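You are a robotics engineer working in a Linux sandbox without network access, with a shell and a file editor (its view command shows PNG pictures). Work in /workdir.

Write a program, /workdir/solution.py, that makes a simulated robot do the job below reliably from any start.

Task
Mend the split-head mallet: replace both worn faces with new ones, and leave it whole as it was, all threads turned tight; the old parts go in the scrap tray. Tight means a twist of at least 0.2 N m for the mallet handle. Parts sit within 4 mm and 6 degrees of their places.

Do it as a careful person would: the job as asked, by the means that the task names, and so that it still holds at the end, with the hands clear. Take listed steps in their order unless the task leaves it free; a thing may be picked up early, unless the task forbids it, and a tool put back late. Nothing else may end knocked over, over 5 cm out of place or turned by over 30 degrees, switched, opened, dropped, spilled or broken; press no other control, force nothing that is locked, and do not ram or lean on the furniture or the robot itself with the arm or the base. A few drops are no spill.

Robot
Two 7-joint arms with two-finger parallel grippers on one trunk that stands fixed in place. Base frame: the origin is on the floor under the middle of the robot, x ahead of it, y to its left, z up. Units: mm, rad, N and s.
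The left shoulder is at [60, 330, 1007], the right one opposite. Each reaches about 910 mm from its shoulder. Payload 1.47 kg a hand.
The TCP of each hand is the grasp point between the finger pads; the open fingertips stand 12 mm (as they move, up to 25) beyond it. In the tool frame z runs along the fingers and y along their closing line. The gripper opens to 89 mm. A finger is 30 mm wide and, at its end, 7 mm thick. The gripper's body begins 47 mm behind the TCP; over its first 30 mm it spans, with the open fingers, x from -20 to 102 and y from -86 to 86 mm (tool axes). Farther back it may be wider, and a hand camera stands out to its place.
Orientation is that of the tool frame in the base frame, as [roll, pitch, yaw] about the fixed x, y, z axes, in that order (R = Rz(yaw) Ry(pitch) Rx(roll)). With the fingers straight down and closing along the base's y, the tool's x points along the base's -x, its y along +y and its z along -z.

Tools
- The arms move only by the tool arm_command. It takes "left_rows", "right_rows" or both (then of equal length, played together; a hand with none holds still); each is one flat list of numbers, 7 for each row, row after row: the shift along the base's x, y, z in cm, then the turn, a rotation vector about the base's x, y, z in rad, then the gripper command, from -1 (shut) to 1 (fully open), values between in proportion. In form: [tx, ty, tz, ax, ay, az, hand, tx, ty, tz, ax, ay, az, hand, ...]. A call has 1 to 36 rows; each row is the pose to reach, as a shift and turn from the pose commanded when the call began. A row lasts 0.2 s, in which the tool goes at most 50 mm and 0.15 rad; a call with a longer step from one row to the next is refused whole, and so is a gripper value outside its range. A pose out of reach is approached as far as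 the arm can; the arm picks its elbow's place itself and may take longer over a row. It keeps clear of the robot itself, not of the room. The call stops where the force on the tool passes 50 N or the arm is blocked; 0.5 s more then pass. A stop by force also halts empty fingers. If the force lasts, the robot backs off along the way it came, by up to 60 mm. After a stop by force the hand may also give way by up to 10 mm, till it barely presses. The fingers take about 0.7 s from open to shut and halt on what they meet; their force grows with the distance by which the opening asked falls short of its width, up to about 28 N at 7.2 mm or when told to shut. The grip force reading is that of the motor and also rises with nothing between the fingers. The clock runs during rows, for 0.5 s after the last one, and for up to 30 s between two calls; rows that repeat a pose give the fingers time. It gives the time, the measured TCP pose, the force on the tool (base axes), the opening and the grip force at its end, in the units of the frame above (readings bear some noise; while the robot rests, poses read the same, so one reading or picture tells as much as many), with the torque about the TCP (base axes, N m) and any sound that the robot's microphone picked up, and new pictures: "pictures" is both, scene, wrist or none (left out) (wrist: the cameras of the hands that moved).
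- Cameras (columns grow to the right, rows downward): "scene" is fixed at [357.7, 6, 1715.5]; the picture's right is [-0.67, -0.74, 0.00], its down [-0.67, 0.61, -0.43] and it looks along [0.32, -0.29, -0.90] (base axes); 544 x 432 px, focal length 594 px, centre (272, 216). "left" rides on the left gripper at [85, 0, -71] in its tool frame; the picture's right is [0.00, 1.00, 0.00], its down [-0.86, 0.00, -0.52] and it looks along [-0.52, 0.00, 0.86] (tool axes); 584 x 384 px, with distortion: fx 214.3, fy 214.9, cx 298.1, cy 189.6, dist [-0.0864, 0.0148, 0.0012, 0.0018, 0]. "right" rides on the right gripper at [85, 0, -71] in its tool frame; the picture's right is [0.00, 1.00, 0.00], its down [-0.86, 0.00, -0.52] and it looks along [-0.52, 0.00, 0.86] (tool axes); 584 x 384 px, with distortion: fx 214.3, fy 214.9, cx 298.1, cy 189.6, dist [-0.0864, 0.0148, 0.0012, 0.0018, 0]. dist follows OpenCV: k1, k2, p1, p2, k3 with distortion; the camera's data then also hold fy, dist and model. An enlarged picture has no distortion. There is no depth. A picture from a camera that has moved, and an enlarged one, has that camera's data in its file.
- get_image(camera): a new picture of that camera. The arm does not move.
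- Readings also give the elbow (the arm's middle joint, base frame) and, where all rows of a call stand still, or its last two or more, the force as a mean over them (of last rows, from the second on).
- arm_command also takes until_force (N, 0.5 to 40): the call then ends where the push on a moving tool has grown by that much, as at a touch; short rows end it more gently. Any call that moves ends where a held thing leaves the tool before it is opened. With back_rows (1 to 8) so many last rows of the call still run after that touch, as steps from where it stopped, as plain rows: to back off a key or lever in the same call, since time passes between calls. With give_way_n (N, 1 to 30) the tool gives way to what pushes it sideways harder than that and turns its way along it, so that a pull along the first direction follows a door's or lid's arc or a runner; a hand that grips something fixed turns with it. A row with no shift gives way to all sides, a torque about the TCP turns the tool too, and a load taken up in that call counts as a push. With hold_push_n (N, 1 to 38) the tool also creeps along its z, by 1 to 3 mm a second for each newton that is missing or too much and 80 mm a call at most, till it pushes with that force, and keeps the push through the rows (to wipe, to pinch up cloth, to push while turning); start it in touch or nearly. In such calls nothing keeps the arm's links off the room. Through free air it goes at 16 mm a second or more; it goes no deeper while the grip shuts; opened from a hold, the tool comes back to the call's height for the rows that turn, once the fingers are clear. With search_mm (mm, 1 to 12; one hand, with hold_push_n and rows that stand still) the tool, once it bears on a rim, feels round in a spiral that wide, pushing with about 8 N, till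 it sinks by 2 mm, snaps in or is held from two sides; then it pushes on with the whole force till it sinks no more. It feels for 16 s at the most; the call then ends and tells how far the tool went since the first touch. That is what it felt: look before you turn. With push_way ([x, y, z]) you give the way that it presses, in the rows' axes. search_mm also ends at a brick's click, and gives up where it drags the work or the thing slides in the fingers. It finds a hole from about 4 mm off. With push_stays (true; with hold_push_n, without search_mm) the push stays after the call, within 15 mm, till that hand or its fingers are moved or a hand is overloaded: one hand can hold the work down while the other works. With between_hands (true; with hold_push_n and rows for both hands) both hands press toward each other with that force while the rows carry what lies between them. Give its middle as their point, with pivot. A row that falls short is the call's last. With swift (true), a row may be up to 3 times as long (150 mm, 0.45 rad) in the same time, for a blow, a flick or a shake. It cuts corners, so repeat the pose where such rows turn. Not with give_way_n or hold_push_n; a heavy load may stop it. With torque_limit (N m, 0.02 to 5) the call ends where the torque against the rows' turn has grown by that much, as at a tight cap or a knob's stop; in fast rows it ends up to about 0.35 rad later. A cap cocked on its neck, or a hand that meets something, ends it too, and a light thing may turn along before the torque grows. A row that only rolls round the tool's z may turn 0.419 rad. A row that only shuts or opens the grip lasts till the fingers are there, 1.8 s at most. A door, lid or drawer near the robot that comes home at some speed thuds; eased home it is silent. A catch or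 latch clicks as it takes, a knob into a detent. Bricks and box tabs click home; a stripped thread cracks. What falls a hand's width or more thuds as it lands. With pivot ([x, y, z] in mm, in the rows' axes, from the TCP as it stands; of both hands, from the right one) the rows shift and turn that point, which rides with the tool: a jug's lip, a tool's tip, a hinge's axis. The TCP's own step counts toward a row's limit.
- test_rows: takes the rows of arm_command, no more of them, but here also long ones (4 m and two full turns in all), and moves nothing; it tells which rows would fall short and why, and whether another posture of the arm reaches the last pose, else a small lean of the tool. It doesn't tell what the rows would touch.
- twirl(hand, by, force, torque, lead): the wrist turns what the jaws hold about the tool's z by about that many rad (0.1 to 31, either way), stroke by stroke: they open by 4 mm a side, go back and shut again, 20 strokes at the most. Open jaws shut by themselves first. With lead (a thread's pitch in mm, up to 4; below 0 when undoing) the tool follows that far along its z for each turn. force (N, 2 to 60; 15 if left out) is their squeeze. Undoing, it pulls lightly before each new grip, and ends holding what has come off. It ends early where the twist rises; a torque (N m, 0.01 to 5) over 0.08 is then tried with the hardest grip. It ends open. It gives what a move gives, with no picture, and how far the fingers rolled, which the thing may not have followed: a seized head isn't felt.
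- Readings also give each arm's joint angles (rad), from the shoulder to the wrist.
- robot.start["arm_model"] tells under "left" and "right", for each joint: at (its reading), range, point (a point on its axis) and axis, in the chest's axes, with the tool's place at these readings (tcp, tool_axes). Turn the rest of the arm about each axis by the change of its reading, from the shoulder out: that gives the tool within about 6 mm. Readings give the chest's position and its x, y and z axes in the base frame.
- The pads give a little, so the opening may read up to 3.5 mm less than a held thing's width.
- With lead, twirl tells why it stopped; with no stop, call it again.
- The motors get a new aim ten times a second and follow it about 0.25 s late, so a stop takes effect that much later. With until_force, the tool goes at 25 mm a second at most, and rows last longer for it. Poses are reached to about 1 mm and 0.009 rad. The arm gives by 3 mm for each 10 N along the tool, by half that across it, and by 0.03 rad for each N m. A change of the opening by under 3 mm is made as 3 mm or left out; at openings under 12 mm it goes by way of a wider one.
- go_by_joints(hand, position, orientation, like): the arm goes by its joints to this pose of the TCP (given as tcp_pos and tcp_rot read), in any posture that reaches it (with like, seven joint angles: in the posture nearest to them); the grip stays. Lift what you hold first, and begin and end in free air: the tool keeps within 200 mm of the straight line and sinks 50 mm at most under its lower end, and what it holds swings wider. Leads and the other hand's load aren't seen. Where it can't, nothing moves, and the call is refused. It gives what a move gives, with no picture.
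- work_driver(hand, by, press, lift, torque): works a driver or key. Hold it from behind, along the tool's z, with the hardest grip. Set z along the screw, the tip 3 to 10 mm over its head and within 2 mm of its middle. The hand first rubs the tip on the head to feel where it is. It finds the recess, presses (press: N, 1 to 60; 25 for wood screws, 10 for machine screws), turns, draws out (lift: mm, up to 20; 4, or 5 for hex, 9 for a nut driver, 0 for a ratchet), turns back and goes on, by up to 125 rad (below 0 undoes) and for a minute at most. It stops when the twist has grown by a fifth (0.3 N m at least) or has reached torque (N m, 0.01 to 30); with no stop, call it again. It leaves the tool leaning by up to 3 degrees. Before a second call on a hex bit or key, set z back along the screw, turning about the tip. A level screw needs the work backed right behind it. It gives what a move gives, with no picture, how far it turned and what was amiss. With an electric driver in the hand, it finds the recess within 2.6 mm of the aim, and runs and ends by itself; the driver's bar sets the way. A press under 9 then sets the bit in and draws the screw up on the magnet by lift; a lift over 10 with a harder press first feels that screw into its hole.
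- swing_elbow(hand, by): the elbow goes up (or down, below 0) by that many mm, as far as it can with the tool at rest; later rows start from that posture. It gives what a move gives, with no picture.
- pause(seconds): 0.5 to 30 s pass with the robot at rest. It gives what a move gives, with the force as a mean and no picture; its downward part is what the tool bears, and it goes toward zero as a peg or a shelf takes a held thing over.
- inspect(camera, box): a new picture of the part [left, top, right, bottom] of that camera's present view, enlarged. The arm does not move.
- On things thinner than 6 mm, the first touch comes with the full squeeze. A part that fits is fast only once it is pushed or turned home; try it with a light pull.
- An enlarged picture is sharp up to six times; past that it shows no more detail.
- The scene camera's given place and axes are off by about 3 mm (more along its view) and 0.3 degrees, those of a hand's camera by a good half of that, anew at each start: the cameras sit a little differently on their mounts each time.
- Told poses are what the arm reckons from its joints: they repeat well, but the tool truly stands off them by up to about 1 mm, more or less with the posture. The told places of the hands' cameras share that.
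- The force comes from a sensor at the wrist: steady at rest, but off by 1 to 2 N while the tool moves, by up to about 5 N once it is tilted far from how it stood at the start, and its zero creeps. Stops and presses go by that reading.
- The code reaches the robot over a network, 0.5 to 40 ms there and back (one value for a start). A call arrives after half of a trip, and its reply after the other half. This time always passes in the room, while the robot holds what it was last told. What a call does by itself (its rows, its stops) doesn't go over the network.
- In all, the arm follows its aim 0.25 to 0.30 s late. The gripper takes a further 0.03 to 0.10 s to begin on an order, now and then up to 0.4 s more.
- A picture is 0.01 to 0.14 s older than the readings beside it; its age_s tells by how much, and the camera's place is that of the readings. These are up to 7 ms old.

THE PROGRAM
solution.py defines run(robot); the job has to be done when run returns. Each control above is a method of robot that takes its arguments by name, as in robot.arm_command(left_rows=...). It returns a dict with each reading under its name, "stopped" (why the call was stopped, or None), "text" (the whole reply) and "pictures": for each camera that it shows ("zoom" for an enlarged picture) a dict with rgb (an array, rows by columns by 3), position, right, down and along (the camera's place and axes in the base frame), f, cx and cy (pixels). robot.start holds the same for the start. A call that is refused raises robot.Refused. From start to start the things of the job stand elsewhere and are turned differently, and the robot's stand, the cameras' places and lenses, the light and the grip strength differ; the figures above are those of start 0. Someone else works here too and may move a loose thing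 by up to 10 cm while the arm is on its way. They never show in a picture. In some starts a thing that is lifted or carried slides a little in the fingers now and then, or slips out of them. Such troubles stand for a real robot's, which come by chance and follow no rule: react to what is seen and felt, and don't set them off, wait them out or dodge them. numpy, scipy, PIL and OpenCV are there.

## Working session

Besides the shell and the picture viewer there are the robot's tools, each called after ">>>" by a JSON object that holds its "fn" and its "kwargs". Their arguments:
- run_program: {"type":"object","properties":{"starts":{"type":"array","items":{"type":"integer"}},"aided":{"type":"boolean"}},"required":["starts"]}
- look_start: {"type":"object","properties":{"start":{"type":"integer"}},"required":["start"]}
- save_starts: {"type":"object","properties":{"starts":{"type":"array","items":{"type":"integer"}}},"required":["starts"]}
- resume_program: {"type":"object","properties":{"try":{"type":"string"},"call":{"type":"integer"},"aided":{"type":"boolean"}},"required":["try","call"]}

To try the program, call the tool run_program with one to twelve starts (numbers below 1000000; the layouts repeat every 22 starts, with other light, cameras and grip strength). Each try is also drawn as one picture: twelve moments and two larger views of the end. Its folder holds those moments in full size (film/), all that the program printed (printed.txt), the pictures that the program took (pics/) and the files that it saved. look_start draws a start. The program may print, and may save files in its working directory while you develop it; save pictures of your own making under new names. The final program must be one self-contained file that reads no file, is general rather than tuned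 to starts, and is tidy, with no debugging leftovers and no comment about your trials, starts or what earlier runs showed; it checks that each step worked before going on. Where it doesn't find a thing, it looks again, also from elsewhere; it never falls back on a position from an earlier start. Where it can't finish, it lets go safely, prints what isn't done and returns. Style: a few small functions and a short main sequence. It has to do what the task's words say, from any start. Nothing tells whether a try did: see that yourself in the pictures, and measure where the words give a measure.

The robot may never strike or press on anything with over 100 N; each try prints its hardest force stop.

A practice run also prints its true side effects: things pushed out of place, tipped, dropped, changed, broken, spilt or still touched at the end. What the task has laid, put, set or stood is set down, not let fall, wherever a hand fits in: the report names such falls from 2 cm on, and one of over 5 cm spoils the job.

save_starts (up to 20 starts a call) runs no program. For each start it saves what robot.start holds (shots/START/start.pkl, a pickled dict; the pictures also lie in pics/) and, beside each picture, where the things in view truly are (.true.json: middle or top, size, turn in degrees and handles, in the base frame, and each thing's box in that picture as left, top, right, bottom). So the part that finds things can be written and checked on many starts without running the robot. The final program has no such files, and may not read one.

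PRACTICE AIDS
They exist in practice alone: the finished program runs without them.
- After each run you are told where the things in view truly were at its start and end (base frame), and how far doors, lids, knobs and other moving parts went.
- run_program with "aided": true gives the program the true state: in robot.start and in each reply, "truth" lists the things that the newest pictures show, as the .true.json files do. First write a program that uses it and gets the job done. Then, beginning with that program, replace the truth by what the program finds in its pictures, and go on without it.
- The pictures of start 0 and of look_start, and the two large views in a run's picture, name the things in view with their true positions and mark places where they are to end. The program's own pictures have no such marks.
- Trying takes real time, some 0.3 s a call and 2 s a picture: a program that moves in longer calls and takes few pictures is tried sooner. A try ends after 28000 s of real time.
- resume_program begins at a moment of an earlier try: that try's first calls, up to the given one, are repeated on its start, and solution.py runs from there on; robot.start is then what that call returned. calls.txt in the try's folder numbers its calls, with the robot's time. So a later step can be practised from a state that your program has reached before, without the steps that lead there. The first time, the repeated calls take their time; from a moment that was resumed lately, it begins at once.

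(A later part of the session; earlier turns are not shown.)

```bash
cd /workdir && ls && cat lib.py && cat aided.py
```

```text
aided.py
exp.py
k2.py
kin.py
lib.py
meas.py
p.sh
pics
runs
shots
solution.py
start0
tile.py
import numpy as np, cv2
from scipy.spatial.transform import Rotation as Rot
np.set_printoptions(precision=2, suppress=True, linewidth=160)
DOWN = np.diag([-1.0, 1.0, -1.0])
def rz(d): return Rot.from_euler('z', d, degrees=True).as_matrix()
def rx(d): return Rot.from_euler('x', d, degrees=True).as_matrix()
def ry(d): return Rot.from_euler('y', d, degrees=True).as_matrix()
def V(*a): return np.array(a, float)

class Arm:
    def __init__(s, robot, hand):
        s.robot, s.hand, s.last = robot, hand, robot.start
        s.sync()
        s.grip = 1.0 if s.opening > 85 else (-1.0 if s.last[hand + '_grasp_force'] > 5 else s.opening / 44.5 - 1)
    @property
    def pos(s): return np.array(s.last[s.hand + '_tcp_pos'], float)
    @property
    def R(s): return Rot.from_euler('xyz', s.last[s.hand + '_tcp_rot']).as_matrix()
    @property
    def opening(s): return s.last[s.hand + '_opening']
    @property
    def force(s): return np.array(s.last[s.hand + '_wrist_force'])
    @property
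    def q(s): return np.array(s.last[s.hand + '_joint angles'])
    def log(s, tag):
        h = s.hand; r = s.last
        print(f"[{h[0]} {tag}] t={r['time_s']} pos={s.pos} err={s.pos-s.cp} rerr={np.degrees(Rot.from_matrix(s.R@s.cR.T).as_rotvec())} F={s.force} M={r[h+'_moment']} open={s.opening} gf={r[h+'_grasp_force']} q={s.q} stop={r['stopped']}")
    def sync(s): s.cp, s.cR = s.pos, s.R
    def rows(s, rows, **kw):
        s.last = s.robot.arm_command(**{s.hand + '_rows': [float(v) for r in rows for v in r]}, **kw)
        s.cp = s.cp + 10 * np.array(rows[-1][:3]); s.cR = Rot.from_rotvec(rows[-1][3:6]).as_matrix() @ s.cR
        if s.last['stopped'] or 'hold_push_n' in kw: s.sync()
        return s.last
    def move(s, pos=None, R=None, step=35, turn=0.12, tag='move', **kw):
        d = np.zeros(3) if pos is None else np.asarray(pos, float) - s.cp
        w = np.zeros(3) if R is None else Rot.from_matrix(R @ s.cR.T).as_rotvec()
        n = int(max(1, np.ceil(np.linalg.norm(d) / step), np.ceil(np.linalg.norm(w) / turn)))
        n = min(n, 36)
        s.rows([[*(d * k / n / 10), *(w * k / n), s.grip] for k in range(1, n + 1)], **kw)
        s.log(tag)
        return s.last
    def jaws(s, mm):
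        s.grip = float(np.clip(mm / 44.5 - 1, -1, 1))
        s.rows([[0] * 6 + [s.grip]]); s.log('jaws')
    def joints(s, pos, R, like=None):
        kw = {} if like is None else {'like': list(like)}
        s.last = s.robot.go_by_joints(hand=s.hand, position=[float(v) for v in pos], orientation=[float(v) for v in Rot.from_matrix(R).as_euler('xyz')], **kw)
        s.sync(); s.log('joints')
    def pic(s): return s.robot.get_image(camera=s.hand)['pictures'][s.hand]
    def zoom(s, p, half=50, cam=None):
        cam = cam or s.pic()
        u, v = project(cam, p)
        W, H = cam['rgb'].shape[1], cam['rgb'].shape[0]
        hv = half * H / W
        u = np.clip(u, half, W - half); v = np.clip(v, hv, H - hv)
        return s.robot.inspect(camera=s.hand, box=[int(u - half), int(v - hv), int(u + half), int(v + hv)])['pictures']['zoom']
    def twirl(s, **kw):
        s.last = s.robot.twirl(hand=s.hand, **kw); s.sync(); s.log('twirl'); print(s.last['text'].split('chest axes')[1][53:])

def project(cam, p):
    d = np.asarray(p, float) - cam['position']
    x = d @ np.asarray(cam['right']) / (d @ np.asarray(cam['along'])); y = d @ np.asarray(cam['down']) / (d @ np.asarray(cam['along']))
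    if 'dist' in cam:
        k1, k2, p1, p2, k3 = cam['dist']; r2 = x * x + y * y
        g = 1 + k1 * r2 + k2 * r2 ** 2 + k3 * r2 ** 3
        x, y = x * g + 2 * p1 * x * y + p2 * (r2 + 2 * x * x), y * g + p1 * (r2 + 2 * y * y) + 2 * p2 * x * y
    return np.stack([cam['f'] * x + cam['cx'], cam.get('fy', cam['f']) * y + cam['cy']], -1)

def scene_zoom(robot, p, half=50):
    cam = robot.get_image(camera='scene')['pictures']['scene'] if not hasattr(scene_zoom, 'cam') else scene_zoom.cam
    scene_zoom.cam = cam
    u, v = project(cam, p); hv = half * 432 / 544
    return robot.inspect(camera='scene', box=[int(u - half), int(v - hv), int(u + half), int(v + hv)])['pictures']['zoom']
def truth(r, name):
    return [t for t in r['truth'] if t['name'] == name]
def aim(az, tilt=0.0):
    return rz(az) @ ry(-tilt) @ np.diag([1.0, -1.0, -1.0])
def tip(w): return 12 + np.sqrt(55 ** 2 - (35.465 - (89 - w) / 2) ** 2) - 42.04
def show(r, *names):
    for t in r['truth']:
        if t['name'] in names: print('   ', t['name'], t.get('centre'), t['yaw'], t.get('tilt'), t.get('foot_top_z'))
def exact(a, pos, R, n=2, **kw):
    a.move(pos, R, **kw)
    for i in range(n):
        e = pos - a.pos; w = R @ a.R.T
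        if np.linalg.norm(e) < 0.35 and Rot.from_matrix(w).magnitude() < 0.002: break
        a.move(a.cp + e, w @ a.cR, tag='fix')
        print('      left', a.pos - pos, np.degrees(Rot.from_matrix(a.R @ R.T).as_rotvec()))
def yaw_to(a, az):
    now = np.degrees(np.arctan2(a.cR[1, 0], a.cR[0, 0]))
    d = (az - now + 180) % 360 - 180
    d = min((d - 360, d, d + 360), key=lambda x: abs(a.q[6] - np.radians(x)))
    n = int(abs(np.radians(d)) / 0.14) + 1
    a.rows([[0, 0, 0, 0, 0, np.radians(d) * k / n, a.grip] for k in range(1, n + 1)]); a.log('yaw')
TABLE, AXIS = 740.0, 776.0
SH = V(60, -330, 1007)
UP = V(0, 0, 1)
def unit(v): return np.asarray(v, float) / np.linalg.norm(v)
def hdir(az): return V(np.cos(np.radians(az)), np.sin(np.radians(az)), 0)
def azim(v): return np.degrees(np.arctan2(v[1], v[0]))
def see(a, name, cam=None):
    r = a.robot.get_image(camera=cam or a.hand)
    out = [t for t in r['truth'] if t['name'] == name]
    print('   see', name, [(t.get('centre', t.get('top')), t['yaw'], t.get('tilt')) for t in out])
    return out
def nearest(ts, p): return min(ts, key=lambda t: np.linalg.norm(V(*t['centre']) - p))
def end_grip(end, out, n, slant, depth=12.0, past=2.0):
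    s, c = np.sin(np.radians(slant)), np.cos(np.radians(slant))
    z, x = -c * out - s * n, s * out - c * n
    return end - depth * out - past * n - tip(38) * z + 15 * x, np.column_stack([x, np.cross(z, x), z])
def lean(p, deg): return Rot.from_rotvec(np.radians(deg) * np.cross(hdir(azim(p - SH)), UP)).as_matrix()
def check(a, w, what):
    if abs(a.opening - w) > 4: raise RuntimeError(f'LOST {what} opening {a.opening}')
POST = [0.2, 0.6, 0, 1.5, 0, 1.0, 0]

def remove_handle(a, b, M):
    a.move(M + [-90, -90, 1040], aim(-90)); a.jaws(60)
    a.move(M + [0, -70, 985])
    a.move(M + [0, 0, 985], step=15)
    for i in range(4):
        a.twirl(by=-31, force=30, lead=-1.75)
        if a.last['stopped']: break
    a.grip = -1
    a.move(M + [0, 0, 1003], step=5)
    H = M + [-100, 20, 1003]
    a.move(H, step=15); check(a, 27, 'handle')
    yaw_to(a, -40); a.move(H, aim(-40)); check(a, 27, 'handle')
    R = aim(-40, 75); b.jaws(60)
    b.move(H - [0, 0, 120] - 90 * R[:, 2], R)
    see(b, 'mallet handle')
    b.move(H - [0, 0, 120], R, step=15); b.jaws(0); a.jaws(60)
    a.move(H + [0, 0, 75])
    b.move(V(560, M[1] + 440, 883), aim(-15, 75)); check(b, 24, 'handle')
    see(b, 'mallet handle')
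    return H

def remove_jaw(a, M, P):
    a.move(M + [0, 0, 880], aim(-90)); a.jaws(45)
    a.move(M + [0, 0, 798 + tip(30)], step=12); a.jaws(0)
    a.move(a.cp + [0, 0, 55], step=8); check(a, 28, 'jaw')
    a.move(P + [0, 0, a.cp[2]], aim(0)); check(a, 28, 'jaw'); see(a, 'mallet jaw')
    a.move(P + [0, 0, 798 + tip(30) - 26], step=15)
    a.move(a.cp - [0, 0, 10], step=2, until_force=3); a.jaws(45)
    a.move(a.cp + [0, 0, 90])

def scrap(a, M, side):
    out = V(0, side, 0)
    p, R = end_grip(M + [0, 0, AXIS] + 52 * out, out, UP, 90, 12, 7)
    a.move(p + [0, 0, 90]); yaw_to(a, 90 * side); a.move(R=R); a.jaws(50)
    a.move(p, R, step=15); a.jaws(0)
    a.move(p + 2 * out + [0, 0, 70], step=12); check(a, 36, 'worn')
    see(a, 'worn face')
    a.move(M + [-60, 110, 870], aim(20, 15)); check(a, 36, 'worn')
    t = see(a, 'scrap')[0]; T = V(*t['top']); az = (t['yaw'] - 20 + 90) % 180 - 90 + 20
    c = T + hdir(az) * (-36 if side > 0 else 17)
    c = T + hdir(az) * (18 if side > 0 else -36)
    c = T + hdir(az) * (-36 if side > 0 else 15)
    p, R = end_grip(17 * hdir(az), hdir(az), UP, 90, 12, 7); L = lean(T, 15)
    p, R = c + 19 * UP + L @ p, L @ R
    a.move(p + [0, 0, 70], R); see(a, 'worn face'); check(a, 36, 'worn')
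    a.move(p + [0, 0, 8], step=15)
    a.move(p - [0, 0, 4], step=2, until_force=2.5); a.jaws(44)
    a.move(a.cp + [0, 0, 90]); see(a, 'worn face')

def new_face(a, M, side):
    a.joints(V(580, -250, 1060), aim(0, 45), [0.1, 0, 0, 2, 0, 0.3, 0])
    fs = [V(*t['centre']) for t in see(a, 'new face') if t['centre'][2] < 770]
    F = min(fs, key=lambda f: f[0])
    az = azim(F - SH); gap = F[1] - (M[1] - 366)
    while gap - 60 * np.sin(np.radians(az)) - 66 * np.cos(np.radians(az)) < 18: az -= 1
    p, R = end_grip(F + 17 * UP, UP, -hdir(az), 65)
    a.jaws(52)
    a.joints(p + [0, 0, 90] - 30 * hdir(az), R, [0.1, 0.8, 0, 1.8, 0, -0.7, 0])
    F = V(*nearest(see(a, 'new face'), F)['centre'])
    p, R = end_grip(F + 17 * UP, UP, -hdir(az), 65)
    a.move(p + [0, 0, 30], R); a.move(p, R, step=10); a.jaws(0)
    see(a, 'new face')
    a.move(p + [0, 0, 100] - 30 * hdir(az), step=15); check(a, 36, 'new'); see(a, 'new face')
    out = V(0, side, 0); n = ry(-12) @ UP
    p, R = end_grip(M + [0, 0, AXIS] + 52 * out, out, n, 65)
    a.joints(p + [0, 0, 90] + 4 * out, R, [0.3, 0.8, 0, 1.3, -0.6 * side, 1.1, -1.0 * side]); check(a, 36, 'new')
    see(a, 'new face')
    a.move(p + [0, 0, 12] + 4 * out, R, step=20); see(a, 'new face')
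    a.move(p + [0, 0, 2] + 4 * out, step=3, until_force=3)
    a.move(p + [0, 0, 2] - 2 * out, step=1.5, until_force=2.5)
    a.move(a.cp - [0, 0, 5], step=1.5, until_force=2.5)
    see(a, 'new face')
    a.jaws(48)
    a.move(a.cp + [0, 0, 90] + 10 * out, step=15); see(a, 'new face'); see(a, 'mallet crown')

def fit_jaw(a, M, P):
    a.move(P + [0, 0, 880], aim(0)); a.jaws(45)
    J = V(*see(a, 'mallet jaw')[0]['centre']) * [1, 1, 0]
    a.move(J + [0, 0, 798 + tip(30) - 32], step=15); a.jaws(0)
    a.move(J + [0, 0, 880], step=15); check(a, 28, 'jaw')
    a.move(M + [0, 0, 880], aim(-90)); check(a, 28, 'jaw'); see(a, 'mallet jaw')
    a.move(M + [0, 0, 798 + tip(30) - 3], step=4, until_force=4); a.jaws(45)
    a.move(a.cp + [0, 0, 60]); see(a, 'mallet jaw')

def fit_handle(a, b, M, H):
    a.move(H + [0, 0, 75], aim(-40)); a.jaws(60)
    b.move(H - [0, 0, 120], aim(-40, 75)); check(b, 24, 'handle'); see(b, 'mallet handle')
    a.move(H, step=15); a.jaws(0); b.jaws(60)
    b.move(b.cp - 100 * b.cR[:, 2]); b.move(V(520, 250, 1000), aim(-30, 75))
    yaw_to(a, 150)
    a.move(M + [0, 0, 1003], aim(150), step=15); check(a, 27, 'handle'); see(a, 'mallet handle')
    a.move(M + [0, 0, 985], step=2, until_force=4); see(a, 'mallet handle')
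    for i in range(4):
        a.twirl(by=31, force=30, lead=1.75, torque=0.4); see(a, 'mallet handle')
        if a.last['stopped']: break
    a.jaws(89)
    a.move(V(*M[:2], 985), aim(azim(a.cR[:, 0]))); yaw_to(a, 0)
    a.move(M + [-120, 0, 990], step=20)

def run(robot):
    a = Arm(robot, 'right'); b = Arm(robot, 'left')
    b.joints(V(520, 250, 1000), aim(-30, 75), [0.3, 0.4, 0, 1.9, 0, -0.5, 0])
    a.joints(V(580, -250, 1060), aim(0, 45), [0.1, 0, 0, 2, 0, 0.3, 0])
    M = V(*see(a, 'mallet jaw')[0]['centre']) * [1, 1, 0]
    P = M + [-123, 0, 0]
    H = remove_handle(a, b, M)
    remove_jaw(a, M, P)
    scrap(a, M, 1); scrap(a, M, -1)
    new_face(a, M, 1); new_face(a, M, -1)
    fit_jaw(a, M, P)
    fit_handle(a, b, M, H)
```

```bash
cd /workdir && cat meas.py kin.py tile.py p.sh && ls runs && cat shots/5/pics/*scene*.true.json | head -c 5000; nproc; free -g
```

```text
import json, numpy as np, cv2
from lib import project
def load(p):
    c=json.load(open(p+'.json'))
    for k in ('position','right','down','along'): c[k]=np.array(c[k])
    c['rgb']=cv2.imread(p+'.png')[:,:,::-1].copy()
    return c
def ray(c,u,v):
    K=np.array([[c['f'],0,c['cx']],[0,c.get('fy',c['f']),c['cy']],[0,0,1]])
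    x,y=cv2.undistortPointsIter(np.array([[[u,v]]],float),K,np.array(c.get('dist',[0]*5),float),None,None,(3,50,1e-9))[0,0]
    d=x*c['right']+y*c['down']+c['along']; return d/np.linalg.norm(d)
def onz(c,u,v,z):
    d=ray(c,u,v); return c['position']+d*(z-c['position'][2])/d[2]
def tri(*obs):
    A=np.zeros((3,3)); b=np.zeros(3)
    for c,u,v in obs:
        d=ray(c,u,v); P=np.eye(3)-np.outer(d,d); A+=P; b+=P@c['position']
    return np.linalg.solve(A,b)
def ortho(c,z,x0,x1,y0,y1,s=2,grid=20):
    xs=np.arange(x1,x0,-1/s); ys=np.arange(y1,y0,-1/s)
    X,Y=np.meshgrid(xs,ys,indexing='ij')
    uv=project(c,np.dstack([X,Y,np.full_like(X,z)])).astype(np.float32)
    o=cv2.remap(np.ascontiguousarray(c['rgb'][:,:,::-1]),uv[...,0],uv[...,1],cv2.INTER_CUBIC)
    if grid:
        for x in range(int(np.ceil(x0/grid)*grid),int(x1),grid):
            r=int((x1-x)*s); cv2.line(o,(0,r),(8,r),(0,255,255),1); cv2.putText(o,str(x),(10,r+4),0,0.35,(0,255,255),1)
            for y in range(int(np.ceil(y0/grid)*grid),int(y1),grid): cv2.circle(o,(int((y1-y)*s),r),1,(255,255,0),-1)
        for y in range(int(np.ceil(y0/grid)*grid),int(y1),grid*2):
            k=int((y1-y)*s); cv2.putText(o,str(y),(k-12,12),0,0.35,(0,255,255),1)
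    return o
import numpy as np, pickle
from scipy.spatial.transform import Rotation as Rot
from scipy.optimize import least_squares
S=pickle.load(open('/workdir/shots/0/start.pkl','rb'))
def fk(hand,q,model=None,frames=False):
    m=(model or S['arm_model'])[hand]
    R=np.eye(3); t=np.zeros(3); pts=[]
    for a,p,ax,qi in zip(m['at'],m['point'],m['axis'],q):
        p=np.array(p); ax=np.array(ax); ax=ax/np.linalg.norm(ax)
        Ri=Rot.from_rotvec(ax*(qi-a)).as_matrix()
        pts.append(R@p+t+[0,0,1007])
        t=R@(p-Ri@p)+t; R=R@Ri
    pos=R@np.array(m['tcp'])+t+[0,0,1007]; Rt=R@np.array(m['tool_axes']).T
    return (pos,Rt,pts) if frames else (pos,Rt)
def ik(hand,pos,R,q0=None,w=1e-3):
    m=S['arm_model'][hand]; q0=np.array(m['at'] if q0 is None else q0); rg=np.array(m['range'])
    def f(q):
        p,Rt=fk(hand,q)
        return np.r_[p-pos,300*Rot.from_matrix(Rt@R.T).as_rotvec(),w*(q-q0)]
    r=least_squares(f,np.clip(q0,rg[:,0]+1e-3,rg[:,1]-1e-3),bounds=(rg[:,0],rg[:,1]))
    return r.x,np.linalg.norm(r.fun[:6])
DOWN=np.diag([-1.,1,-1])
if __name__=='__main__':
    for y in (-230,-180,-130):
        for z in (980,1000,1010,1020,1030,1040,1060,1080):
            q,e=ik('right',np.array([705,y,z]),DOWN)
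            print(y,z,np.round(q,2),round(e,1))
import sys, cv2, numpy as np
def tile(files, out, cols=3, scale=1.0, label=True):
    ims=[cv2.imread(f) for f in files]
    if label:
        for f,im in zip(files,ims): cv2.putText(im,f.split('/')[-1][:-4],(4,14),0,0.45,(0,255,255),1)
    ims=[cv2.resize(i,None,fx=scale,fy=scale,interpolation=cv2.INTER_CUBIC if scale>1 else cv2.INTER_AREA) for i in ims]
    h=max(i.shape[0] for i in ims); w=max(i.shape[1] for i in ims)
    rows=(len(ims)+cols-1)//cols
    o=np.zeros((rows*h,cols*w,3),np.uint8)
    for k,i in enumerate(ims): o[k//cols*h:k//cols*h+i.shape[0],k%cols*w:k%cols*w+i.shape[1]]=i
    cv2.imwrite(out,o)
if __name__=='__main__':
    tile(sys.argv[4:],sys.argv[1],int(sys.argv[2]),float(sys.argv[3]))
#!/bin/bash
cat runs/$1*/printed.txt | sed 's/ err=.*F=/ F=/; s/M=\[[^]]*\]//; s/ stop=None//; s/  */ /g' | cut -c1-${2:-200}
003_start0
004_start0
005_start0
006_start5
007_start5
008_start5
009_start5
010_start5
011_start20
011_start3
011_start6
011_start9
{"time_s": 0.0, "things": [{"name": "new face", "centre": [700.0, -354.0, 757.0], "size": [38.0, 38.0, 34.0], "yaw": 141.0, "tilt": 0, "foot_top_z": [740.0, 774.0], "box": [319, 224, 335, 243]}, {"name": "new face", "centre": [663.0, -238.0, 757.0], "size": [38.0, 38.0, 34.0], "yaw": 57.0, "tilt": 0, "foot_top_z": [740.0, 774.0], "box": [305, 249, 322, 270]}, {"name": "mallet jaw", "centre": [705.0, -130.0, 793.0], "size": [76.0, 49.0, 33.0], "yaw": -90.0, "tilt": 0, "foot_top_z": [776.0, 809.0], "box": [252, 250, 289, 278]}, {"name": "mallet handle", "centre": [705.0, -130.0, 917.0], "size": [28.0, 30.0, 215.0], "yaw": -90.0, "tilt": 0, "foot_top_z": [809.0, 1024.0], "box": [263, 162, 277, 258]}, {"name": "worn face", "centre": [705.0, -95.0, 776.0], "size": [38.0, 38.0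, 34.0], "yaw": -177.0, "tilt": 90, "foot_top_z": [757.0, 795.0], "box": [249, 267, 267, 285]}, {"name": "worn face", "centre": [705.0, -165.0, 776.0], "size": [38.0, 38.0, 34.0], "yaw": -165.0, "tilt": 90, "foot_top_z": [757.0, 795.0], "box": [279, 249, 291, 263]}, {"name": "scrap", "top": [646.0, 59.0, 744.0], "size": [119.0, 89.0], "yaw": -50.0}, {"name": "scrap tray", "centre": [646.0, 59.0, 753.0], "size": [125.0, 95.0, 26.0], "yaw": -50.0, "tilt": 0, "foot_top_z": [740.0, 766.0], "box": [209, 304, 260, 356]}]}2
               total        used        free      shared  buff/cache   available
Mem:               3           0           3           0           0           3
Swap:              0           0           0
```

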